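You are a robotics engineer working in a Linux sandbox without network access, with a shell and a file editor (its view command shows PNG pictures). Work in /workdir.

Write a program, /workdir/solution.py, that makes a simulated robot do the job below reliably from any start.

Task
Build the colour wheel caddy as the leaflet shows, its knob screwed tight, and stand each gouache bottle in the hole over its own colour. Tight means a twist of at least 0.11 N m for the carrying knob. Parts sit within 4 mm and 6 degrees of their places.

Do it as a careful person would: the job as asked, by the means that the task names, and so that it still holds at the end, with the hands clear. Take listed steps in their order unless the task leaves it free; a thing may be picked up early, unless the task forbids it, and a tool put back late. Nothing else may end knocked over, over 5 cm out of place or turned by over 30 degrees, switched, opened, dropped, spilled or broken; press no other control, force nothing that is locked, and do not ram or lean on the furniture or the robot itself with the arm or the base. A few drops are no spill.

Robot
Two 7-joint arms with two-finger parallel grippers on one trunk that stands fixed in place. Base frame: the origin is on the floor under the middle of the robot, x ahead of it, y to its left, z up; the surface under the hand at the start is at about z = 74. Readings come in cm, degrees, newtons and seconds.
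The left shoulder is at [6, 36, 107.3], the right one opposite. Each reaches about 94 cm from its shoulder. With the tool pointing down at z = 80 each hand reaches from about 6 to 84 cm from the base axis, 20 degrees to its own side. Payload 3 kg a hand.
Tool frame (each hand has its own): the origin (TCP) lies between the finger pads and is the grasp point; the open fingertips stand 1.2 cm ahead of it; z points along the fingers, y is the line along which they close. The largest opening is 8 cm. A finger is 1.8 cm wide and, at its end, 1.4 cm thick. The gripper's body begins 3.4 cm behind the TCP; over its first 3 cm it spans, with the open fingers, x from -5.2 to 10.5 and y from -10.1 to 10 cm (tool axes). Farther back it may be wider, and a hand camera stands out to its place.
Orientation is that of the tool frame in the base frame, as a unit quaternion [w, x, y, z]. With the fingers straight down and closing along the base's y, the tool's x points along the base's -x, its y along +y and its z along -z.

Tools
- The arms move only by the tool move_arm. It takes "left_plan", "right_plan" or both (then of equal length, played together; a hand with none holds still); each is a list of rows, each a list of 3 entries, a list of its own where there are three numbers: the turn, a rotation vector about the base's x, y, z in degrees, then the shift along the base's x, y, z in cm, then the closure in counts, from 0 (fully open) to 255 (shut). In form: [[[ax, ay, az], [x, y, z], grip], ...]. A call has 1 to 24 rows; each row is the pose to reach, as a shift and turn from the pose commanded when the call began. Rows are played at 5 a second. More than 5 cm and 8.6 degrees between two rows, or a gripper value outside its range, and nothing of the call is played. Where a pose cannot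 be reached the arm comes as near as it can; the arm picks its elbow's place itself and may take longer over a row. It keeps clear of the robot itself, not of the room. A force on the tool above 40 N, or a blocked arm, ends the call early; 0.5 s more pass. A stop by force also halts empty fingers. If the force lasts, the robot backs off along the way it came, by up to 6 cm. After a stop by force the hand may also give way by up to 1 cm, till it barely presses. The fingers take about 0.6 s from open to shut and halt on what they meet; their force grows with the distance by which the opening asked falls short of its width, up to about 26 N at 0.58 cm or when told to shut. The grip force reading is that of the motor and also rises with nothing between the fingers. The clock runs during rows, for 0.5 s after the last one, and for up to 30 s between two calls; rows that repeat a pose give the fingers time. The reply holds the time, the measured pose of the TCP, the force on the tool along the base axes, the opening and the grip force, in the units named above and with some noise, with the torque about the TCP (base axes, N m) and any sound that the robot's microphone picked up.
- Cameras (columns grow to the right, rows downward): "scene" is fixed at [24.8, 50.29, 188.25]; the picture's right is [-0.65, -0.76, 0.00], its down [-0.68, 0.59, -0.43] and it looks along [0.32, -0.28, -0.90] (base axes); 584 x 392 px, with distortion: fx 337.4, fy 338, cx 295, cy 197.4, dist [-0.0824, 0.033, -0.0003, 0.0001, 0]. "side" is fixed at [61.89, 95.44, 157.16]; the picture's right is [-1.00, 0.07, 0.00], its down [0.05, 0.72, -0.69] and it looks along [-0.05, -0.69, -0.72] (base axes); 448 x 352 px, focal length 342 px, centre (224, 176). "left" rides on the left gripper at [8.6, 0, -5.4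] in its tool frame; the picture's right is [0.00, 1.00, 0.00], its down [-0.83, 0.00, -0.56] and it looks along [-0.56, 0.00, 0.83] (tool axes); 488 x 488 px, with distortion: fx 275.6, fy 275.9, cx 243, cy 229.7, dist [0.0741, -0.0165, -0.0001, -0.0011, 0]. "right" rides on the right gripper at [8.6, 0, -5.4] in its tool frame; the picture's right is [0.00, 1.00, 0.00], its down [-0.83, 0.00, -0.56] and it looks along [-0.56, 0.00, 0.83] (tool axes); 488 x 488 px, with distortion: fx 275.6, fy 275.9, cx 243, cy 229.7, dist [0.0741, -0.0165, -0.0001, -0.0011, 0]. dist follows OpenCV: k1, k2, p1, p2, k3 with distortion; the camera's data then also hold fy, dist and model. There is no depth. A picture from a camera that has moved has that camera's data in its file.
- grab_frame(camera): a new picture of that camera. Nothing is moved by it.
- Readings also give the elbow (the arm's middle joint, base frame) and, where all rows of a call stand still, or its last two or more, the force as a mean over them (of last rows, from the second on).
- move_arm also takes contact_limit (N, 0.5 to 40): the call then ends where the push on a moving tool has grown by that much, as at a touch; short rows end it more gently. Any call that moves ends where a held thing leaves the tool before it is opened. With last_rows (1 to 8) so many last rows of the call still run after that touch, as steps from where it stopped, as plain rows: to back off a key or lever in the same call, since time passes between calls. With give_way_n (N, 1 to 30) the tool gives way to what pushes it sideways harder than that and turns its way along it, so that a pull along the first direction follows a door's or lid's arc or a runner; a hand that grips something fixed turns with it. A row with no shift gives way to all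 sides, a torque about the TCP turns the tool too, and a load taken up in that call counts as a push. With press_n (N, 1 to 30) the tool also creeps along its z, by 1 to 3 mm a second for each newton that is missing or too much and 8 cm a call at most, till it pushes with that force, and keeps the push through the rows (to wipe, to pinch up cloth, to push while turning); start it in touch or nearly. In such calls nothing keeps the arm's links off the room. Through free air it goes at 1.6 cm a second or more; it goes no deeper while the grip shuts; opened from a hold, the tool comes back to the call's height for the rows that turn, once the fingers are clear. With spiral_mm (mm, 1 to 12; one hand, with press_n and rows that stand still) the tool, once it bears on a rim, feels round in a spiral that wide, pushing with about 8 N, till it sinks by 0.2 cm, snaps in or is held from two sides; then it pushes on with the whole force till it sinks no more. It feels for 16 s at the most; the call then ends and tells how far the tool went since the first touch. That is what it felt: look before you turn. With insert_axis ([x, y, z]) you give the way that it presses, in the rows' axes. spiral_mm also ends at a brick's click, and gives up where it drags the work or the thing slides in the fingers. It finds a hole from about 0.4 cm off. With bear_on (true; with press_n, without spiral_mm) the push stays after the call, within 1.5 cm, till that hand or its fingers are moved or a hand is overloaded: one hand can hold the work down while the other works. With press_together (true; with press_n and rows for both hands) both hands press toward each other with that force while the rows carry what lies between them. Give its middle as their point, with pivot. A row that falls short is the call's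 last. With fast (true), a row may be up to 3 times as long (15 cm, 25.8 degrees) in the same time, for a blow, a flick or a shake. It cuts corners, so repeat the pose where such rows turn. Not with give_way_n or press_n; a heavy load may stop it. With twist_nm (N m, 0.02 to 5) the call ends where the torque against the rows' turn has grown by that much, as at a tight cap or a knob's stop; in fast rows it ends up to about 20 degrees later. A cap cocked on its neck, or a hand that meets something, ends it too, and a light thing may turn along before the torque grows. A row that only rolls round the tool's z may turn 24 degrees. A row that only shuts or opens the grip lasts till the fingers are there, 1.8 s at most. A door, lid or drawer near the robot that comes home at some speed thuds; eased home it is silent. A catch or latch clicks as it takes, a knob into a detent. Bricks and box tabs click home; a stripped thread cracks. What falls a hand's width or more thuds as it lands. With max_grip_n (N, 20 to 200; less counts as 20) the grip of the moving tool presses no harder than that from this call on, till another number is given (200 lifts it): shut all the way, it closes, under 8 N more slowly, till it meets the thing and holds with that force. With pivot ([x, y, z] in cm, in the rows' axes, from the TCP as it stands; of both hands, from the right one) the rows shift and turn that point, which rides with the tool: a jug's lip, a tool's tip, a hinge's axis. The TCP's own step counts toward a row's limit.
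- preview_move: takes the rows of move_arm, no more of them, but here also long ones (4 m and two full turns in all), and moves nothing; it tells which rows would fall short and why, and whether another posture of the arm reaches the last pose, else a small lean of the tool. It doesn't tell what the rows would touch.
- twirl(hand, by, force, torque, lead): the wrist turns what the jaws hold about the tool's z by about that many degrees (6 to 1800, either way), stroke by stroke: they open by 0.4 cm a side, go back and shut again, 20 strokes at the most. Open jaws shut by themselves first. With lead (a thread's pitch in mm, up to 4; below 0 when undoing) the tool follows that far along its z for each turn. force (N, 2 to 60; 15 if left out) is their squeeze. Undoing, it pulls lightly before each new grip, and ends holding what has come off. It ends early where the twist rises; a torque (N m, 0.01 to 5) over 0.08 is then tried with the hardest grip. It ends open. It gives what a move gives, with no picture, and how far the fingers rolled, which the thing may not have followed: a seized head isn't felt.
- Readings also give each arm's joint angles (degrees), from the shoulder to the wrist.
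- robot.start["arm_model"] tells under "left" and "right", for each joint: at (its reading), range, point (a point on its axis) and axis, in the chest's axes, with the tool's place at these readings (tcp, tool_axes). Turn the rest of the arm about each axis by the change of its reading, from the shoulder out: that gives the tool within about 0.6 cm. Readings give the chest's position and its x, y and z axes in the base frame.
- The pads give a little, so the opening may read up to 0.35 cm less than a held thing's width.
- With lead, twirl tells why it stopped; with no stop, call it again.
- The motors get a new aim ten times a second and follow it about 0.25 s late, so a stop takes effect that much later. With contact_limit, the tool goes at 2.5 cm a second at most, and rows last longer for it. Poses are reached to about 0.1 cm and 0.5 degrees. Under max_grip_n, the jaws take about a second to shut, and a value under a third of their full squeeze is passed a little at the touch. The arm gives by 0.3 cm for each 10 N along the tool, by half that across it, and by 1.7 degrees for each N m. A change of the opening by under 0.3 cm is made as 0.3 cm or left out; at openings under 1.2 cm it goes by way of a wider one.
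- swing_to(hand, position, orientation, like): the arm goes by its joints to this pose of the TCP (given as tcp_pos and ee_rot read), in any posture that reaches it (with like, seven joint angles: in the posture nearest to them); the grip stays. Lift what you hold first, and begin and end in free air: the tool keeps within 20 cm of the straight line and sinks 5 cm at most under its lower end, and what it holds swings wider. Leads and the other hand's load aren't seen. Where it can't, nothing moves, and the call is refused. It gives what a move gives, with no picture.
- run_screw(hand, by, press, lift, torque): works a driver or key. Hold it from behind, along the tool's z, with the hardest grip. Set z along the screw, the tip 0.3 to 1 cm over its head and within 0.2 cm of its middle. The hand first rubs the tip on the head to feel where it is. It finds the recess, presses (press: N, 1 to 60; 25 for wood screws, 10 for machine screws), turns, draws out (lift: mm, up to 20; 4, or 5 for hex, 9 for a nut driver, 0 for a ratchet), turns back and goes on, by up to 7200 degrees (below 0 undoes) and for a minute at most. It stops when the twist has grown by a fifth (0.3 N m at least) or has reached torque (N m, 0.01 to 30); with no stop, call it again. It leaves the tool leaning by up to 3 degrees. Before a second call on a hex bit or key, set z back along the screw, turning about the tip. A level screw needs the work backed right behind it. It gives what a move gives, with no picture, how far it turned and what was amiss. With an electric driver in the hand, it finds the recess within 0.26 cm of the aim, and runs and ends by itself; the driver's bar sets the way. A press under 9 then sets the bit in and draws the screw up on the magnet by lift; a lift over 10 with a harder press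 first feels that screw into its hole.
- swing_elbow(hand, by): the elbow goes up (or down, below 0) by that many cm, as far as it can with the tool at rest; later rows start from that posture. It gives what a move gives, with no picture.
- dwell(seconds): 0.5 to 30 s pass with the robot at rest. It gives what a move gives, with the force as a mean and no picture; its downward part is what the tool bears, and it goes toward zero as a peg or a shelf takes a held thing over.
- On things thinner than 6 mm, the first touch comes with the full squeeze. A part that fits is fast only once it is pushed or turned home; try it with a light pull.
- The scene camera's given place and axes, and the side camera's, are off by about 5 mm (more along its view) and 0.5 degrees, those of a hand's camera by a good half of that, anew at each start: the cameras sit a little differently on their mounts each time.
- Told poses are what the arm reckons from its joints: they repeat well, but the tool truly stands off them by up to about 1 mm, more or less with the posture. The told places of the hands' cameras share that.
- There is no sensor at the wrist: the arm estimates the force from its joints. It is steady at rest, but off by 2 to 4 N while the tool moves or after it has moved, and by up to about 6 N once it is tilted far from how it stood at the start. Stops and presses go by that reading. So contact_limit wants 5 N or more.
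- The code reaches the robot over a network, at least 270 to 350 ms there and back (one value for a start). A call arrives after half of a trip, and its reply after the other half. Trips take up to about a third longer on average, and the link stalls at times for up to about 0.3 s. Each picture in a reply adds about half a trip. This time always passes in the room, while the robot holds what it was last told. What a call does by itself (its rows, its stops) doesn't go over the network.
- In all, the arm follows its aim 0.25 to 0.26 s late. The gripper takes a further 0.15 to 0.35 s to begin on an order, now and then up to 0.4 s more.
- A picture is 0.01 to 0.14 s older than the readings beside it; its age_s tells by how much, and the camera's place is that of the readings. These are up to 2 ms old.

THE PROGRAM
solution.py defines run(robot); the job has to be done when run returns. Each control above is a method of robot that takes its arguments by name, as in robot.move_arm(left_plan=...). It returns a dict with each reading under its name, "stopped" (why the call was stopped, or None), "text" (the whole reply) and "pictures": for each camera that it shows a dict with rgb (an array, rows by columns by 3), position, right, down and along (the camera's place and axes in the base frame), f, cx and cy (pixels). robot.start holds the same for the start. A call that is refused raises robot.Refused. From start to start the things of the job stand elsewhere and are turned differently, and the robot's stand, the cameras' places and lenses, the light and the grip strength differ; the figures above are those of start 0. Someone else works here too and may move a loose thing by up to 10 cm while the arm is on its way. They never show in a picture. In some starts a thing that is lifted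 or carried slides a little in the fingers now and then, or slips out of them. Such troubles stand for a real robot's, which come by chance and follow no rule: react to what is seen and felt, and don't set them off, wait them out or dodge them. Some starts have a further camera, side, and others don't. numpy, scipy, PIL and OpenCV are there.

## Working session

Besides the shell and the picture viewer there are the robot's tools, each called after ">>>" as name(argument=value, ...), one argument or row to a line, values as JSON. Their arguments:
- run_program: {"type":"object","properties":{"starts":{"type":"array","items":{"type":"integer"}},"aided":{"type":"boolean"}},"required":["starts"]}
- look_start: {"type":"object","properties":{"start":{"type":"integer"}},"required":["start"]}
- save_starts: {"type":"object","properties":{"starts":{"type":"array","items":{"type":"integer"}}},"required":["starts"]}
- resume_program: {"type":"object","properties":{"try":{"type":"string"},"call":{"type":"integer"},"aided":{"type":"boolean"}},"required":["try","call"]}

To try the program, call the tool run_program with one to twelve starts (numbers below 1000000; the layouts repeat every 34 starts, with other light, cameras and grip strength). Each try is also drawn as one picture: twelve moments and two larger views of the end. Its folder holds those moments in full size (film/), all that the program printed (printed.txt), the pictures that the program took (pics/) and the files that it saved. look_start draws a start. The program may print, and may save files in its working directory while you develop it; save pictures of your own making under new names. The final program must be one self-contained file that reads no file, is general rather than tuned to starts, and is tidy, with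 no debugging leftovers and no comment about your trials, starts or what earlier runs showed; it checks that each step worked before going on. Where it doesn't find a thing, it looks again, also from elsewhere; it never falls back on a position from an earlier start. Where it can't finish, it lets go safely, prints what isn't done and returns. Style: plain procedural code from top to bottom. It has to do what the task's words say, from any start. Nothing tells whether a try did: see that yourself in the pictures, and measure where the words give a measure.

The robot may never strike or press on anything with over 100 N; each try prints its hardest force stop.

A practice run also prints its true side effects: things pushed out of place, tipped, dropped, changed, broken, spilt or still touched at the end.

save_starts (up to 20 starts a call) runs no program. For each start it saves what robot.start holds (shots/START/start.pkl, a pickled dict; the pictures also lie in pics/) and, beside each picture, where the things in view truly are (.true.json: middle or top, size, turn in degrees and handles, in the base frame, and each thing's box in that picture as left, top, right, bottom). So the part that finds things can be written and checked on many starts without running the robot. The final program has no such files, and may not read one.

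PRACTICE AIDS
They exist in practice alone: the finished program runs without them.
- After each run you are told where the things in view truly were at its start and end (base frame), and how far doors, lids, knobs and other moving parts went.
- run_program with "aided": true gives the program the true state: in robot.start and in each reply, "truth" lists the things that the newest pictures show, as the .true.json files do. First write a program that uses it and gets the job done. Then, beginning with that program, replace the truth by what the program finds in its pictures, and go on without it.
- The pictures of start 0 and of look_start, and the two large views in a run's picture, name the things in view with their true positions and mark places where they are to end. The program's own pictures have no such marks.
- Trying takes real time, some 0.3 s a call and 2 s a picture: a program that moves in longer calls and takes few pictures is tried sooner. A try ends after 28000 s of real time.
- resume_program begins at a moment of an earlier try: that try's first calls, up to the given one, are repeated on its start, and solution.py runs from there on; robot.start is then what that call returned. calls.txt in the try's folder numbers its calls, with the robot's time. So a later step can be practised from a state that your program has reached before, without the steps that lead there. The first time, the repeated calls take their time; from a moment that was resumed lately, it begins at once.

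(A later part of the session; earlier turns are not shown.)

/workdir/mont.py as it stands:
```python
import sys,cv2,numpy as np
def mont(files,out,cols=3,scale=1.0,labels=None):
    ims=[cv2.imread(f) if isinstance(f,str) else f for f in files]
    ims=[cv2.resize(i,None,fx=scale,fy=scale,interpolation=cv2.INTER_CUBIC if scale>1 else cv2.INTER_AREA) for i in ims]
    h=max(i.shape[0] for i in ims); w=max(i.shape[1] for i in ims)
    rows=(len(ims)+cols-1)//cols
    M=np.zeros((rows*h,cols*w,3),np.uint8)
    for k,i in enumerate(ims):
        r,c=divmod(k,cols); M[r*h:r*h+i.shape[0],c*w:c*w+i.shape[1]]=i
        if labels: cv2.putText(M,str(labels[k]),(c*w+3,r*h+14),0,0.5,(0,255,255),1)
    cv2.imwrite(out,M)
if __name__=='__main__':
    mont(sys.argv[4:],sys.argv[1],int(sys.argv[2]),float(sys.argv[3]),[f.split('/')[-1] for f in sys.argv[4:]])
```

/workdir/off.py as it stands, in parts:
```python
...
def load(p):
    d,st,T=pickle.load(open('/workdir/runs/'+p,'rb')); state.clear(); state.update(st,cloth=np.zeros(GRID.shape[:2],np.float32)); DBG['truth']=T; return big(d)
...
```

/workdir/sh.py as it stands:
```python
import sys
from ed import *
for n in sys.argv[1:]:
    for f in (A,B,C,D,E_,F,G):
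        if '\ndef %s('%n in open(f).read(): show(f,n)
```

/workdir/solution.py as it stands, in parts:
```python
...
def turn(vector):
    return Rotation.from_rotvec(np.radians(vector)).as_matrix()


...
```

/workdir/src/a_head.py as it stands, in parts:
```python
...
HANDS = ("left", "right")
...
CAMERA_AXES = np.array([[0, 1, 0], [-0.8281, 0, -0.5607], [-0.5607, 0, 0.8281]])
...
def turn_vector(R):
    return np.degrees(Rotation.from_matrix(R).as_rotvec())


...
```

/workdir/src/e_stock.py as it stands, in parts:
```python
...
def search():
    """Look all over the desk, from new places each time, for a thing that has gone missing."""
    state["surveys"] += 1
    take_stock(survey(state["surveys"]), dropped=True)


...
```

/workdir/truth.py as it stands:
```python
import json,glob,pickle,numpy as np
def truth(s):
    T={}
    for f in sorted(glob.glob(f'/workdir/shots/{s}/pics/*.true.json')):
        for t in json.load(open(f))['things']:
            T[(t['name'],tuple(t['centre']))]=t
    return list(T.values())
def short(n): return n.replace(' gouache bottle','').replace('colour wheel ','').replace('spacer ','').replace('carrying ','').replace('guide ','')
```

```bash
cd /workdir && cat > t73.py <<'E'
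from off import *
np.set_printoptions(precision=3)
for f in sorted(glob.glob('shots/*/start.pkl'),key=lambda f:int(f.split('/')[1])):
    s=pickle.load(open(f,'rb')); o=[]
    for h in HANDS:
        w,x,y,z=s[h+'_ee_rot']; R=Rotation.from_quat([x,y,z,w]).as_matrix(); P=np.array(s[h+'_tcp_pos']); j=s['pictures'][h]
        axes=np.array([j['right'],j['down'],j['along']]); Rv=Rotation.from_matrix(axes.T@CAMERA_AXES).as_matrix()
        o+=[(np.array(j['position'])-P)@R, turn_vector(R.T@Rv)]
    if int(f.split('/')[1])%4==0 or int(f.split('/')[1])>100: print(f.split('/')[1],*o)
print(s['left_tcp_pos'],s['left_ee_rot'],{k:v for k,v in j.items() if k!='rgb'})
E
python3 t73.py; cat src/d_arm.py
```

```text
0 [ 8.581  0.03  -5.443] [-0.061 -0.115  0.057] [ 8.59  -0.057 -5.49 ] [-0.076 -0.065 -0.041]
4 [ 8.59 -0.01 -5.48] [-0.02  -0.135  0.014] [ 8.58 -0.03 -5.47] [-0.072 -0.083  0.063]
8 [ 8.569  0.04  -5.447] [-0.002 -0.119  0.043] [ 8.59 -0.06 -5.47] [ 0.001 -0.151 -0.034]
12 [ 8.56  -0.027 -5.43 ] [ 0.008 -0.065 -0.149] [ 8.579 -0.027 -5.507] [ 0.01  -0.021 -0.068]
16 [ 8.59  0.02 -5.43] [ 0.033 -0.189 -0.047] [ 8.6   -0.047 -5.52 ] [ 0.041 -0.181 -0.129]
20 [ 8.58 -0.01 -5.43] [-0.015 -0.192 -0.082] [ 8.59  -0.023 -5.47 ] [-0.    -0.183  0.026]
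24 [ 8.54  -0.013 -5.44 ] [ 0.056 -0.181  0.039] [ 8.64 -0.04 -5.49] [ 0.037 -0.168 -0.037]
28 [ 8.599  0.01  -5.427] [ 0.011 -0.194  0.056] [ 8.59 -0.03 -5.45] [-0.002 -0.251  0.05 ]
32 [ 8.57   0.024 -5.46 ] [ 0.006 -0.025  0.015] [ 8.609 -0.027 -5.507] [ 0.061 -0.017 -0.037]
242 [ 8.579  0.01  -5.447] [-0.046 -0.059  0.08 ] [ 8.68 -0.02 -5.4 ] [-0.049 -0.102  0.08 ]
244 [ 8.37  0.03 -5.18] [ 0.006 -0.091  0.011] [ 8.6  -0.02 -5.46] [-0.008 -0.091  0.019]
252 [ 8.55 -0.01 -5.46] [-0.069 -0.073 -0.084] [ 8.62  0.01 -5.43] [-0.025 -0.07  -0.041]
256 [ 8.601 -0.01  -5.423] [ 0.022 -0.12   0.022] [ 8.61 -0.04 -5.48] [ 0.013 -0.114  0.051]
[57.09, 22.24, 102.19] [-0.001, 0.0, 1.0, 0.0] {'position': array([ 43.04, -27.9 , 109.31]), 'right': array([ 0.001,  1.   , -0.   ]), 'down': array([ 0.827, -0.001,  0.562]), 'along': array([ 0.562, -0.001, -0.827]), 'f': 275.6, 'cx': 243.0, 'cy': 229.7, 'fy': 275.9, 'dist': array([ 0.074, -0.017, -0.   , -0.001,  0.   ]), 'model': 'radial', 'age_s': 0.031}

# ---------------------------------------------------------------- the arms and the room around them

def forward(hand, q):
    """Tool places and axes, and the joints' points and axes, for a batch of joint angles."""
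    model, chest = state["arms"][hand], state["chest"]
    R, shift, points, axes = np.tile(np.eye(3), (len(q), 1, 1)), np.zeros((len(q), 3)), [], []
    for j, (axis, point) in enumerate(zip(unit(model["axis"]), np.array(model["point"]))):
        points.append(R @ point + shift)
        axes.append(R @ axis)
        joint = turn((q[:, j] - model["at"][j])[:, None] * axis)
        shift = shift + np.einsum("nij,nj->ni", R, point - joint @ point)
        R = R @ joint
    return R @ model["tcp"] + shift + chest, R @ np.array(model["tool_axes"]).T, np.stack(points, 1) + chest, np.stack(axes, 1)


def shoulder(hand):
    return state["chest"] + state["arms"][hand]["point"][0]


def inverse(hand, P, R, seed=None):
    """Elbow-up joint angles for a batch of tool poses, and whether they reach them."""
    limits = np.array(state["arms"][hand]["range"]) + [4, -4]
    limits[3, 0] = STRAIGHT_ELBOW
    if seed is None:
        bearing = heading(P - 21 * R[:, :, 2] - shoulder(hand))
        roll = SIDE[hand] * (heading(R[:, :, 1]) - 90 - bearing)
        seed = np.tile([0.0, 15, 0, 110, 0, 50, 0], (len(P), 1))
        seed[:, 0], seed[:, 6] = -SIDE[hand] * bearing, limits[6].mean() + wrap(roll - limits[6].mean())
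    q = np.array(seed, float)
    for left in range(28, -1, -1):
        p, r, points, axes = forward(hand, q)
        miss = np.c_[P - p, 20 * np.radians(turn_vector(R @ r.transpose(0, 2, 1)))]
        J = np.concatenate([np.cross(axes, p[:, None] - points), 20 * axes], 2)
        solve = J @ np.linalg.inv(J.transpose(0, 2, 1) @ J + np.eye(6))
        drift = np.radians(q) * [0, 0, -0.5, 0, 0, 0, 0] * (left > 5)
        step = drift + np.einsum("nij,nj->ni", solve, miss - np.einsum("nji,nj->ni", J, drift))
        step /= np.maximum(1, np.abs(step).max(1, keepdims=True) / 0.4)
        q = np.clip(q + np.degrees(step), limits[:, 0], limits[:, 1])
    return q, norm(miss) < 0.1


def hand_points(width):
    """Points on the hand in the tool frame, with the room that each wants around it."""
    fingers = [(x * wide, side * (width / 2 + y * thick), z) for side in (-1, 1) for x in (-1, 0, 1) for y in (0, 0.5, 1)
               for z, wide, thick in ((1.08, 0.9, 1.4), (0.54, 0.9, 1.4), (0, 0.9, 1.5), (-1.1, 1, 1.9), (-2.3, 1.05, 2.3))]
    body = [(x, y, -3.6) for x in np.linspace(-2, 2, 5) for y in np.linspace(-10.2, 10.2, 21)]
    body += [(x * wide, y, z) for x in (-1, 1) for y in np.linspace(-10.2, 10.2, 9) for z, wide in ((-5.5, 2.6), (-8, 3), (-11, 3.3))]
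    body += [(x, y, -3.9) for x in (-5.2, -4.1, -3, 3, 4, 5, 6, 7.1, 8.2, 9.3, 10.5) for y in (-1.7, -0.6, 0.6, 1.7)]
    body += [(x, y, z) for x in (-5.2, 10.5) for y in (-1.7, 1.7) for z in (-6, -8)]
    body += [p + z * UP for p in polar(5.4, np.arange(12) * 30.0) for z in (-11, -14, -17, -20, -23.5, -27, -30)]
    body += [(x, y, z) for x in (-2.5, 2.5) for y in (-9.5, 9.5) for z in (-13, -16.5)]
    return np.array(fingers + body, float), np.r_[np.full(len(fingers), 0.1), np.full(len(body), 0.45)]


def rim_points(thing):
    rims = [circle([0, 0, z], r, 8 + 2 * int(r))[0] for a, b, r in STACK[thing["kind"]] for z in (a, (a + b) / 2, b)]
    return point_on(thing, np.concatenate(rims))


def link_points(hand, q):
    """Middles of balls, LINK_RADIUS wide, that cover an arm from the elbow to the wrist; the forearm bulges toward the other arm."""
    _, _, joints, axes = forward(hand, q)
    elbow, wrist, inward = joints[:, 3], joints[:, 4], -SIDE[hand] * axes[:, 5] * np.sign(state["arms"][hand]["axis"][5][1])
    shares = ((1, 0), (0.5, 0), (0.25, 0), (0, 0), (0.45, 4), (0.3, 6.5), (0.15, 7), (0, 7.5), (0, 4))
    return np.stack([wrist + share * (elbow - wrist) + bulge * inward for share, bulge in shares] + [joints[:, 6]], 1)


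def solid_distance(points, solids):
    """From points to the nearest cylinder; far ones are skipped."""
    distance = np.full(points.shape[:-1], 9.0)
    lo, hi = points.reshape(-1, 3).min(0), points.reshape(-1, 3).max(0)
    for foot, axis, height, radius, _ in solids:
        centre, extent = foot + axis * height / 2, np.abs(axis) * height / 2 + radius * np.sqrt(np.maximum(1 - axis ** 2, 0)) + 9
        if (centre + extent > lo).all() and (centre - extent < hi).all():
            near = (np.abs(points - centre) < extent).all(-1)
            distance[near] = np.minimum(distance[near], cylinder_distance(points[near], foot, axis, height, radius))
    return distance


def room_distance(hand, points, things):
    """From points, grouped by pose, to the furniture, the robot's other parts and some things."""
    other = HANDS[1 - HANDS.index(hand)]
    robot = [(flat(shoulder(h)), UP, shoulder(h)[2] + 10, 12, ()) for h in HANDS] + [(park_place(other) - 2 * UP, UP, 40, 13, ())]
    distance = solid_distance(points, solids_of(things) + robot)
    if not state["leaflet"]:
        return np.minimum(distance, points[..., 2] - state["desk"] - 12)
    board, scale = state["board"], state["scale"]
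    local = (points - board["c"]) @ board["R"]
    back = (state["leaflet"]["c"] - board["c"]) @ board["R"][:, 0] + 19
    return np.min([distance, points[..., 2] - state["desk"], leaflet_distance(points) - 0.7, holder_distance(points),
                   box_distance(local, -UP, np.eye(3), [scale * BOARD_HALF[0], scale * BOARD_HALF[1], 1]),
                   local[..., 1] - state["desk ends"][0] - 1, state["desk ends"][1] + 6 - local[..., 1], back - local[..., 0]], axis=0)


def pose_costs(hand, P, R, width, things, rise=0, leeway=0):
    """How awkward each tool pose is; infinite where it collides or, up to a rise above it, is out of reach."""
    points, room = hand_points(width)
    world, cost = placed(P, R, points), np.full(len(P), np.inf)
    clear = room_distance(hand, world, things) - room
    finger = room < 0.2
    ok = np.flatnonzero(clear.min(1) > -leeway)
    if not len(ok):
        return cost
    q, reached = inverse(hand, P[ok], R[ok])
    if rise:
        reached &= inverse(hand, P[ok] + rise * UP, R[ok], q)[1]
    limits = np.array(state["arms"][hand]["range"])
    links = room_distance(hand, link_points(hand, q), things).min(1) - LINK_RADIUS
    cloth = np.maximum(on_grid(state["cloth"], world[ok]) - world[ok, :, 2], 0)
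    value = (3 * ramp(clear[ok][:, finger].min(1), 0.9, 0) ** 2 + 3 * ramp(clear[ok][:, ~finger].min(1), 2, 0) ** 2
             + 1.5 * cloth[:, finger].max(1) + 0.7 * cloth[:, ~finger].max(1)
             + 2 * ramp(q[:, 3], 65, STRAIGHT_ELBOW) ** 2 + np.abs(q[:, 4]) / 100 + 3 * ramp(np.abs(q[:, 4]), 110, 140)
             + np.abs(q[:, 6] - limits[6].mean()) / 400 + 3 * ramp(q[:, 0], 45, 75)
             + 2 * ramp(np.minimum(q - limits[:, 0], limits[:, 1] - q).min(1), 25, 4) ** 2 + 3 * ramp(links, 2, 0) ** 2)
    cost[ok] = np.where(reached & (links > -leeway), value, np.inf)
    return cost


# ---------------------------------------------------------------- moving

def command(name, **arguments):
    state["reading"] = getattr(state["robot"], name)(**arguments)
    note(name, {k: v for k, v in arguments.items() if k not in ("left_plan", "right_plan", "like", "orientation", "position")}, brief=1)  #D
    held = state["held"]
    if held and opening(held["hand"]) < 0.4 * held["width"]:
        state["held"], state["fallen"] = None, held["kind"]
        raise RuntimeError(f"the {held['kind']} has slipped out of the fingers")
    return state["reading"]


def pose(hand):
    w, x, y, z = state["reading"][hand + "_ee_rot"]
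    return np.array(state["reading"][hand + "_tcp_pos"], float), Rotation.from_quat([x, y, z, w]).as_matrix()


def opening(hand):
    return state["reading"][hand + "_gripper_width"]


def move(hand, P, R=None, step=3.0, rest=0, ease=1, **options):
    """Go straight to a pose, slowing down if ease is above 1; tells why the move was stopped, if it was."""
    here, axes = pose(hand)
    shift, spin = P - here, np.zeros(3) if R is None else turn_vector(R @ axes.T)
    count = int(np.clip(np.ceil(ease * max(norm(shift) / step, norm(spin) / 7)), 1, 24 - rest))
    rows = [[list(spin * share), list(shift * share), state["grip"][hand]] for share in 1 - (np.arange(count)[::-1] / count) ** ease]
    reply = command("move_arm", **{hand + "_plan": rows + rows[-1:] * rest}, **options)
    if "leant on" in reply["text"] or "blocked" in (reply["stopped"] or ""):
        back = unit(here - pose(hand)[0]) + 2 * UP
        command("move_arm", **{hand + "_plan": [[[0, 0, 0], list(back * share), state["grip"][hand]] for share in (0.5, 1)]})
        raise RuntimeError(f"the {hand} arm touched something")
    return reply["stopped"]


def free_move(hand, P, R=None, step=3.0):
    """A move that is meant to touch nothing."""
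    for _ in range(2):
        stopped = move(hand, P, R, step)
        if stopped:
            raise RuntimeError(f"the {hand} hand was {stopped}")
        if norm(pose(hand)[0] - P) < 0.6:
            return
    raise RuntimeError(f"the {hand} hand did not get where it should")


def set_opening(hand, width):
    state["grip"][hand] = int(np.clip(255 * (1 - width / 8), 0, 255))
    move(hand, pose(hand)[0], rest=2)


def shut(hand):
    state["grip"][hand] = 255
    move(hand, pose(hand)[0], rest=4)


def all_things():
    return caddy() + state["loose"]


def path_room(hand, postures, points):
    """The least room on the way by the joints from posture to posture."""
    q = np.concatenate([np.linspace(a, b, 2 + int(np.abs(b - a).max() / 2.5)) for a, b in zip(postures, postures[1:])])
    P, R, _, _ = forward(hand, q)
    room = room_distance(hand, placed(P, R, points), all_things()).min(1)
    return np.minimum(room, room_distance(hand, link_points(hand, q), all_things()).min(1) - LINK_RADIUS)


def swing(hand, start, end):
    """Go by the joints from one posture to another, in halves if the robot refuses the whole."""
    P, R, _, _ = forward(hand, end[None])
    x, y, z, w = Rotation.from_matrix(R[0]).as_quat()
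    try:
        stopped = command("swing_to", hand=hand, position=list(P[0]), orientation=[w, x, y, z], like=list(end))["stopped"]
    except state["robot"].Refused:
        note("REFUSED", start.round(), end.round(), state["reading"][hand + "_joint angles"], count=1)  #D
        if np.abs(end - start).max() < 25:
            return free_move(hand, P[0], R[0])
        swing(hand, start, (start + end) / 2)
        return swing(hand, (start + end) / 2, end)
    if stopped:
        raise RuntimeError(f"the {hand} arm's swing was stopped ({stopped})")


def travel(hand, P, R):
    """Rise straight up, swing over everything to above a pose, and sink straight to it."""
    here, axes = pose(hand)
    points = hand_points(opening(hand))[0]
    if state["held"]:
        points = np.r_[points, rim_points(state["held"])]
    hang = [-(points @ r[2]).min() for r in (axes, R)]
    middle_way = shoulder(hand) + polar(44, heading((here + P) / 2 - shoulder(hand)))
    now, best = np.array([state["reading"][hand + "_joint angles"]]), None
    for detour, level in [(d, z) for d in (0, 1) for z in (13.5, 17.5, 22, 27)]:
        places = [p + UP * max(0, state["desk"] + level + h - p[2]) for p, h in zip((here, P), hang)]
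        turned = [axes, R]
        if detour:
            places.insert(1, flat(middle_way) + UP * (state["desk"] + level + max(hang) + 4))
            turned.insert(1, tool_axes(heading(R[:, 1]) - 90))
        q, reached = inverse(hand, np.array(places), np.array(turned))
        if places[0][2] > here[2] + 0.3:
            q[:1], reached[:1] = inverse(hand, places[0][None], axes[None], now)
        else:
            q[0], reached[0] = now[0], True
        if reached.all():
            room = path_room(hand, q, points)
            wanted = min(2.0, room[0] - 0.3, room[-1] - 0.3)
            if best is None or room.min() > best[0]:
                best = room.min(), places, q
            if room.min() > max(wanted, 0.5):
                best = room.min(), places, q
                break
    if best is None or best[0] < 0:
        raise RuntimeError(f"no clear way for the {hand} hand")
    _, places, q = best
    note("travel", hand, P, "level", level, "detour", detour, "room %.1f" % best[0], "q", q[-1].round())  #D
    if places[0][2] > here[2] + 0.3:
        free_move(hand, places[0], axes, 4)
    for start, end in zip(q, q[1:]):
        swing(hand, start, end)
    if places[-1][2] > P[2] + 0.3:
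        free_move(hand, P, R, 4)


def park_place(hand):
    return np.array([30, 38 * SIDE[hand], DESK_HEIGHT + 60])


def park(hand):
    if norm(pose(hand)[0] - park_place(hand)) > 2:
        travel(hand, park_place(hand), tool_axes(0))


def make_way_for(hand):
    park(HANDS[1 - HANDS.index(hand)])


def look(hand):
    picture = state["robot"].grab_frame(camera=hand)["pictures"][hand]
    note("look", hand, count=1)  #D
    return make_view(picture, hand, opening(hand))


def look_at(point, count, hands=HANDS, height=24.0):
    """Pictures of a place from several sides, taken by the hand that gets there best."""
    yaws, pitches = (a.ravel() for a in np.meshgrid(np.arange(0, 360, 30.0), [20, 10, 0, -12, -25, -40]))
    R = np.array([tool_axes(yaw, pitch) for yaw, pitch in zip(yaws, pitches)])
    eyes = flat(point) + (state["desk"] + height) * UP - polar((state["desk"] + height - point[2]) * np.tan(np.radians(20 - pitches)), yaws)
    P = eyes - R @ CAMERA_AT
    costs = {h: pose_costs(h, P, R, 8, all_things()) + np.abs(pitches) / 30 for h in hands}
    hand = min(hands, key=lambda h: np.sort(np.minimum(costs[h], 20))[:12].sum() - 4 * (norm(pose(h)[0] - park_place(h)) > 2))
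    traits, chosen = np.c_[eyes / 12, R[:, :, 0], 2.5 * R[:, :, 2]], []
    for _ in range(count):
        novelty = np.min([np.minimum(norm(traits - traits[k]), 2) for k in chosen] + [np.full(len(P), 2)], axis=0)
        merit = 2 * novelty - costs[hand]
        if np.isfinite(merit.max()):
            chosen.append(int(merit.argmax()))
    if chosen:
        make_way_for(hand)
        widen(hand)
    views = []
    for k in sorted(chosen, key=lambda k: wrap(yaws[k] - heading(point - shoulder(hand)) + 45 * SIDE[hand])):
        travel(hand, P[k], R[k])
        views.append(look(hand))
    return views


def widen(hand):
    if state["grip"][hand]:
        set_opening(hand, 8)
```

```bash
cd /workdir && cat > t72.py <<'E'
from off import *
np.set_printoptions(precision=3)
for r in sorted(glob.glob('runs/055_*'))[:5]:
    run=r[5:]; P={}; out={}
    looks=[]
    for l in open(r+'/log.txt'):
        for m in re.finditer(r' ([lr]) \[([^]]*)\] F',l): P[{'l':'left','r':'right'}[m.group(1)]]=np.array(eval(m.group(2))),'swing' in l
        if ' look ' in l: looks.append((int(l[:5]),l.split()[-1],P[l.split()[-1]]))
    pics=sorted(glob.glob(r+'/pics/*.json'),key=lambda f:int(os.path.basename(f).split('_')[0]))[-len(looks):]
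    for (n,h,(p,sw)),f in list(zip(looks,pics)):
        j=json.load(open(f)); axes=np.array([j['right'],j['down'],j['along']]); R=Rotation.from_matrix(axes.T@CAMERA_AXES).as_matrix()
        out.setdefault((h,sw),[]).append((np.array(j['position'])-p)@R)
    for h,v in sorted(out.items()): print(run,h,len(v),np.median(v,0),np.std(v,0))
T={h:[] for h in HANDS}
for f in glob.glob('shots/*/start.pkl'):
    s=pickle.load(open(f,'rb'))
    for h in HANDS:
        w,x,y,z=s[h+'_ee_rot']; R=Rotation.from_quat([x,y,z,w]).as_matrix(); j=s['pictures'][h]
        axes=np.array([j['right'],j['down'],j['along']]); Rv=Rotation.from_matrix(axes.T@CAMERA_AXES).as_matrix()
        T[h].append(turn_vector(R.T@Rv))
for h in HANDS: print(h,np.mean(T[h],0),np.std(T[h],0))
print(CAMERA_AXES@turn([0,-0.12,0]).T)
E
python3 t72.py; grep -rn "grab_frame" --include=*.py . 2>/dev/null | grep -v "^./runs\|src_bak\|solution.py" | head -5; grep -l "grab_frame" runs/00[0-7]*/printed.txt | head; grep -h -A12 "grab" runs/00[0-3]*/printed.txt | head -30
```

```text
055_start241 ('left', False) 56 [ 8.562  0.011 -5.468] [0.024 0.021 0.039]
055_start241 ('left', True) 28 [ 8.561  0.011 -5.46 ] [0.032 0.031 0.019]
055_start241 ('right', False) 80 [ 8.592 -0.019 -5.491] [0.021 0.022 0.027]
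055_start241 ('right', True) 33 [ 8.588 -0.027 -5.491] [0.032 0.035 0.028]
055_start243 ('left', False) 96 [ 8.564  0.017 -5.471] [0.023 0.024 0.026]
055_start243 ('left', True) 41 [ 8.557  0.025 -5.467] [0.021 0.022 0.03 ]
055_start243 ('right', False) 93 [ 8.589 -0.024 -5.493] [0.02  0.02  0.031]
055_start243 ('right', True) 46 [ 8.582 -0.027 -5.494] [0.03 0.02 0.03]
055_start244 ('left', False) 92 [ 8.378  0.004 -5.183] [0.022 0.021 0.018]
055_start244 ('left', True) 88 [ 8.382  0.008 -5.182] [0.02  0.022 0.025]
055_start244 ('right', False) 35 [ 8.596 -0.028 -5.49 ] [0.019 0.019 0.024]
055_start244 ('right', True) 27 [ 8.585 -0.03  -5.494] [0.023 0.022 0.021]
055_start245 ('left', False) 98 [ 8.563  0.003 -5.465] [0.025 0.023 0.029]
055_start245 ('left', True) 40 [ 8.563 -0.007 -5.458] [0.023 0.023 0.034]
055_start245 ('right', False) 67 [ 8.594 -0.035 -5.484] [0.025 0.024 0.027]
055_start245 ('right', True) 35 [ 8.59  -0.045 -5.487] [0.026 0.031 0.028]
055_start246 ('left', False) 124 [ 8.566  0.018 -5.456] [0.025 0.02  0.032]
055_start246 ('left', True) 44 [ 8.568  0.015 -5.453] [0.017 0.024 0.027]
055_start246 ('right', False) 39 [ 8.591 -0.017 -5.492] [0.021 0.022 0.031]
055_start246 ('right', True) 30 [ 8.591 -0.02  -5.488] [0.03  0.019 0.031]
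left [ 0.014 -0.122 -0.003] [0.055 0.049 0.058]
right [ 0.006 -0.123 -0.003] [0.059 0.054 0.053]
[[ 0.     1.     0.   ]
 [-0.827  0.    -0.562]
 [-0.562  0.     0.827]]
./dbg.py:53:    grab = robot.grab_frame
./dbg.py:61:    robot.grab_frame = spy
./src/d_arm.py:258:    picture = state["robot"].grab_frame(camera=hand)["pictures"][hand]
./exp/lib0.py:25:    t=time.time(); r=S['robot'].grab_frame(camera=c); print('shot',c,'real %.1f'%(time.time()-t), list(r.keys())); return r['pictures'][c]
./exp/lib1.py:3:    r=S['robot'].grab_frame(camera='side')
```

```bash
cd /workdir && cat > t74.py <<'E'
import glob,re,collections,sys
import numpy as np
D=collections.defaultdict(list)
for pre in sys.argv[1:]:
  for r in sorted(glob.glob('runs/%s_*/log.txt'%pre)):
    sc=1
    for l in open(r):
        m=re.search(r'calibrated .*\] ([0-9.]+) TRUE',l) or re.search(r'calibrated .*\] ([0-9.]+) *$',l)
        if m: sc=float(m[1])
        m=re.search(r' PLAN (\w+) ',l)
        if m: kind=m[1]
        m=re.search(r' feel .* at \[([^]]*)\]',l)
        if m: D[kind].append((float(m[1].split()[2]),sc,r[5:-8]))
for k,v in D.items():
    z=np.array([x[0] for x in v if '244' not in x[2]]); h,e=np.histogram(z,np.arange(-0.5,1.6,0.05))
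    print(k,' '.join('%.2f:%d'%(a,n) for a,n in zip(e,h) if n))
print(sorted((round(x[1],3),x[0]) for x in D['knob']))
E
python3 t74.py 038 041 050 053 055
```

```text
pillar -0.25:3 -0.20:15 -0.15:30 -0.10:84 -0.05:63 -0.00:16 0.05:4 0.10:4 0.45:3 0.50:5 0.55:9 0.60:15 0.65:25 0.70:31 0.75:11 0.80:4 0.85:4 0.90:1 1.15:1 1.25:1 1.30:1 1.35:1 1.40:1 1.45:4
plate -0.20:1 -0.15:2 -0.10:27 -0.05:22 0.05:1 1.00:2 1.10:9 1.15:8 1.20:2
knob 0.05:1 0.20:1 0.35:1 0.40:6 0.45:7 0.50:4 0.55:8 0.60:9 0.65:7 0.70:4 0.75:3 0.80:1 0.85:9 0.90:3 0.95:1 1.00:3 1.05:3 1.10:3 1.15:4 1.20:4 1.25:1 1.35:9 1.45:3
bottle -0.25:6 -0.20:19 -0.15:58 -0.10:160 -0.05:119 -0.00:43 0.05:10 0.10:2 0.15:1 0.25:1 0.50:1 0.75:1 1.50:2
[(0.931, 0.55), (0.933, 0.05), (0.933, 0.24), (0.934, 0.66), (0.934, 1.11), (0.935, 0.54), (0.935, 0.59), (0.935, 0.94), (0.935, 0.95), (0.938, 0.49), (0.939, 0.44), (0.939, 0.85), (0.941, 0.43), (0.946, 0.4), (0.946, 0.48), (0.946, 0.54), (0.947, 0.63), (0.948, 0.67), (0.948, 1.03), (0.949, 0.55), (0.949, 0.62), (0.95, 0.5), (0.956, 0.47), (0.961, 0.4), (0.961, 0.63), (0.961, 0.63), (0.964, 0.63), (0.964, 0.65), (0.964, 0.7), (0.964, 0.74), (0.967, 0.61), (0.968, 0.65), (0.969, 0.48), (0.973, 0.57), (0.976, 0.52), (0.978, 0.49), (0.98, 0.37), (0.98, 0.43), (0.983, 0.41), (0.984, 0.49), (0.984, 0.59), (0.984, 1.09), (0.987, 0.49), (0.994, 0.95), (0.994, 0.95), (0.994, 0.96), (0.994, 0.97), (0.994, 0.97), (0.994, 1.38), (0.994, 1.39), (0.994, 1.39), (0.994, 1.4), (0.995, 0.58), (0.995, 0.64), (0.995, 0.77), (0.995, 0.85), (0.995, 0.86), (0.995, 0.88), (0.995, 0.88), (0.995, 0.88), (0.995, 0.89), (0.995, 0.89), (0.995, 0.89), (0.995, 0.9), (0.995, 0.9), (0.995, 1.03), (0.995, 1.04), (0.995, 1.05), (0.995, 1.06), (0.995, 1.13), (0.995, 1.14), (0.995, 1.16), (0.995, 1.19), (0.995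, 1.19), (0.995, 1.2), (0.995, 1.2), (0.995, 1.2), (0.995, 1.23), (0.995, 1.25), (0.995, 1.35), (0.995, 1.35), (0.995, 1.36), (0.995, 1.36), (0.995, 1.37), (0.995, 1.37), (0.995, 1.37), (0.995, 1.37), (0.995, 1.38), (0.995, 1.46), (0.995, 1.46), (0.995, 1.47), (0.996, 0.74), (0.997, 0.71), (0.997, 0.8), (0.997, 1.17), (0.998, 0.77), (0.999, 0.57), (0.999, 0.62), (0.999, 0.62), (1.001, 0.66), (1.002, 0.67), (1.002, 0.69), (1.004, 0.79), (1.005, 0.56)]
```

```bash
cd /workdir && wc -l src/*.py && cat ed.py && python3 sh.py look make_view camera calibrate put_in feel_in; grep -n "CAMERA_AT\|CAMERA_AXES" src/*.py off.py
```

```text
   184 src/a_head.py
   172 src/b_vision.py
   471 src/c_find.py
   290 src/d_arm.py
   301 src/e_stock.py
   631 src/f_handle.py
   184 src/g_run.py
  2233 total
A,B,C,D,E_,F,G=['/workdir/src/'+x for x in 'a_head.py b_vision.py c_find.py d_arm.py e_stock.py f_handle.py g_run.py'.split()]
def sub(f,a,b,n=1):
    s=open(f).read(); assert s.count(a)>=1,(f,a); open(f,'w').write(s.replace(a,b) if n==0 else s.replace(a,b,n))
import re
def span(s,name):
    a=s.index('\ndef %s('%name)+1; m=re.search(r'\n\n\n(?=def |# ---)',s[a:]); return a,(a+m.start()+1 if m else len(s.rstrip('\n'))+1)
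def fn(f,name,new):
    s=open(f).read(); a,b=span(s,name); new=new.strip('\n')+'\n'
    open(f,'w').write(s[:a]+new+s[b:] if new.strip() else s[:a]+s[b+2:])
def show(f,name):
    s=open(f).read(); a,b=span(s,name); print(s[a:b])
def look(hand):
    picture = state["robot"].grab_frame(camera=hand)["pictures"][hand]
    note("look", hand, count=1)  #D
    return make_view(picture, hand, opening(hand))

def make_view(picture, hand, width):
    axes = np.array([picture["right"], picture["down"], picture["along"]], float)
    R = Rotation.from_matrix(axes.T @ CAMERA_AXES).as_matrix()
    image = cv2.GaussianBlur(picture["rgb"].astype(np.float32), (0, 0), 0.7)
    return dict(hand=hand, width=width, R=R, P=np.array(picture["position"]) - R @ CAMERA_AT, image=image,
                f=np.array([picture["f"], picture.get("fy", picture["f"])]),
                centre=np.array([picture["cx"], picture["cy"]]), dist=np.array(picture.get("dist", np.zeros(5))))

def camera(view):
    """The camera's place and axes, with the correction of its mount."""
    eye = state["eye"][view["hand"]]
    return view["P"] + view["R"] @ (CAMERA_AT + eye[:3]), CAMERA_AXES @ (view["R"] @ turn(eye[3:])).T

def calibrate(hand, views, base, first):
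    """Find the mount of a hand's camera, its colour cast and, the first time, the common scale from pictures of the base."""
    seeds = [base] + [dict(base, c=base["c"] + shift) for shift in polar(1.8, np.arange(6) * 60.0)]
    sights = [(view, best_fit(seeds, [view], 2, 5, (20, 14, 10, 6, 4, 3, 2, 1.5, 1.5))) for view in views]
    sights = [(view, in_tool(t, camera(view)[0], view["R"])) for view, t in sights if t["seen"] > 200 and t["score"] > 0.65]
    spread = np.r_[np.full(6, 0.4), 0.1, np.full(3, 3.0), 0.2, 0.2, 9]

    def misses(x):
        """x holds the mount's shift and turn, the scale's growth, and the base's shift and turn."""
        mount, growth, axes = turn(x[3:6]), 1 + first * x[6], turn(x[10:]) @ base["R"]
        places = [v["P"] + v["R"] @ (CAMERA_AT + x[:3] + growth * mount @ t["c"]) - base["c"] - x[7:10] for v, t in sights]
        turns = [turn_vector(v["R"] @ mount @ t["R"] @ axes.T) for v, t in sights]
        return np.r_[np.ravel(places) / 0.04, np.ravel(turns) / 0.1, x / spread]

    best = least_squares(misses, np.zeros(13))
    if len(sights) < 4 or np.abs(best.fun).max() > 10:
        raise RuntimeError("the base could not be measured")
    state["eye"][hand], state["calibrated"][hand] = best.x[:6], True
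    state["scale"] *= 1 + first * best.x[6]
    base = dict(base, c=base["c"] + best.x[7:10], R=turn(best.x[12] * UP) @ base["R"])
    note("calibrated", hand, base["c"], "score %.2f" % np.abs(best.fun).max(), len(sights), state["eye"][hand], state["scale"], truth_error(base))  #D
    disc = seen_colours(views, point_on(base, polar(2, np.arange(16) * 22.5)))
    state["white"][hand] = np.percentile(np.concatenate([rgb for _, rgb in disc]), 65, axis=0)
    return base

def put_in(hand, slot):
    """Bring the held part over its place in the caddy, lower it home and let go while it bears there."""
    rim, depth = {"pillar": (PEG, 0.3), "plate": (length("base") - PILLAR_BODY, 0.3), "knob": (1.2, 0.92 * state["scale"]),
                  "bottle": (POCKET_DEPTH + PILLAR_BODY + PLATE_THICK, 0.3)}[kind_of(slot)]
    rim *= state["scale"]
    P, R = choose_release(hand, seat(slot))
    travel(hand, P + (rim + 4) * UP, R)
    for doubt in (0.1, 0.15):
        P, R = aim_for(hand, slot, R)
        for height in (2.2, 1.2):
            move(hand, P + (rim + height) * UP, R, 0.3 * height, contact_limit=8)
        P, R = aim_for(hand, slot, R)
        for height in (0.75, 0.4):
            move(hand, P + (rim + height) * UP, R, 0.25, contact_limit=8)
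        if feel_in(hand, P, R, depth, doubt):
            break
        move(hand, flat(pose(hand)[0]) + (P[2] + rim + 3) * UP, R, 0.5)
    else:
        raise RuntimeError(f"the {kind_of(slot)} does not go in")
    if slot == "knob":
        screw_stroke(hand)
    state["built"].append(slot)
    let_go(hand, 6)
    views = [look(hand)]
    free_move(hand, pose(hand)[0] + 6 * UP)
    views.append(look(hand))
    if not (measure_caddy(views) and check_seat(slot, views)):
        raise RuntimeError(f"the {kind_of(slot)} does not sit in its place")

def feel_in(hand, P, R, depth, doubt):
    """Lower the held part to a tool pose; where it meets a rim and has not slid, try the likeliest place that is still untried."""
    places = 0.1 * patch(-3, 3.1, -3, 3.1)
    odds = 1 / (1 + (norm(places) / doubt) ** 2) ** 2
    target, held = P, state["held"]
    for _ in range(9):
        short = press_down(hand, target, R)
        note("feel", target - P, "at", pose(hand)[0] - P, "tool", flat(pose(hand)[0] - P) @ unit(np.c_[np.cross(R[:, 1], UP), R[:, 1]].T).T, state["reading"][hand + "_wrist_force"])  #D
        if short < depth:
            return True
        check_hold(hand)
        if norm(state["held"]["c"] - held["c"]) > 0.25:
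            part = in_room(state["held"], *pose(hand))
            return part["c"][2] - in_room(held, P, R)["c"][2] < depth and tilt(part) < 2
        odds *= ramp(norm(places - flat(pose(hand)[0] - P)), 0.2 * doubt, 0.9 * doubt) + 0.05
        odds *= 0.4 + 0.6 * ramp(norm(places - flat(target - P)), 0, 0.08)
        target = P + places[odds.argmax()]
        for height in (0.6, 0.3):
            move(hand, target + (short + height) * UP, R, 0.3)
    return False

src/a_head.py:19:CAMERA_AT = np.array([8.6, 0.0, -5.4])
src/a_head.py:20:CAMERA_AXES = np.array([[0, 1, 0], [-0.8281, 0, -0.5607], [-0.5607, 0, 0.8281]])
src/b_vision.py:6:    R = Rotation.from_matrix(axes.T @ CAMERA_AXES).as_matrix()
src/b_vision.py:8:    return dict(hand=hand, width=width, R=R, P=np.array(picture["position"]) - R @ CAMERA_AT, image=image,
src/b_vision.py:16:    return view["P"] + view["R"] @ (CAMERA_AT + eye[:3]), CAMERA_AXES @ (view["R"] @ turn(eye[3:])).T
src/c_find.py:176:        places = [v["P"] + v["R"] @ (CAMERA_AT + x[:3] + growth * mount @ t["c"]) - base["c"] - x[7:10] for v, t in sights]
src/d_arm.py:268:    P = eyes - R @ CAMERA_AT
src/f_handle.py:56:    blind = on_grid(state["cloth"], placed(P, R, np.outer([0.5, 0.8, 1.1], CAMERA_AT))).max(1) > state["desk"] + 1.5
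```

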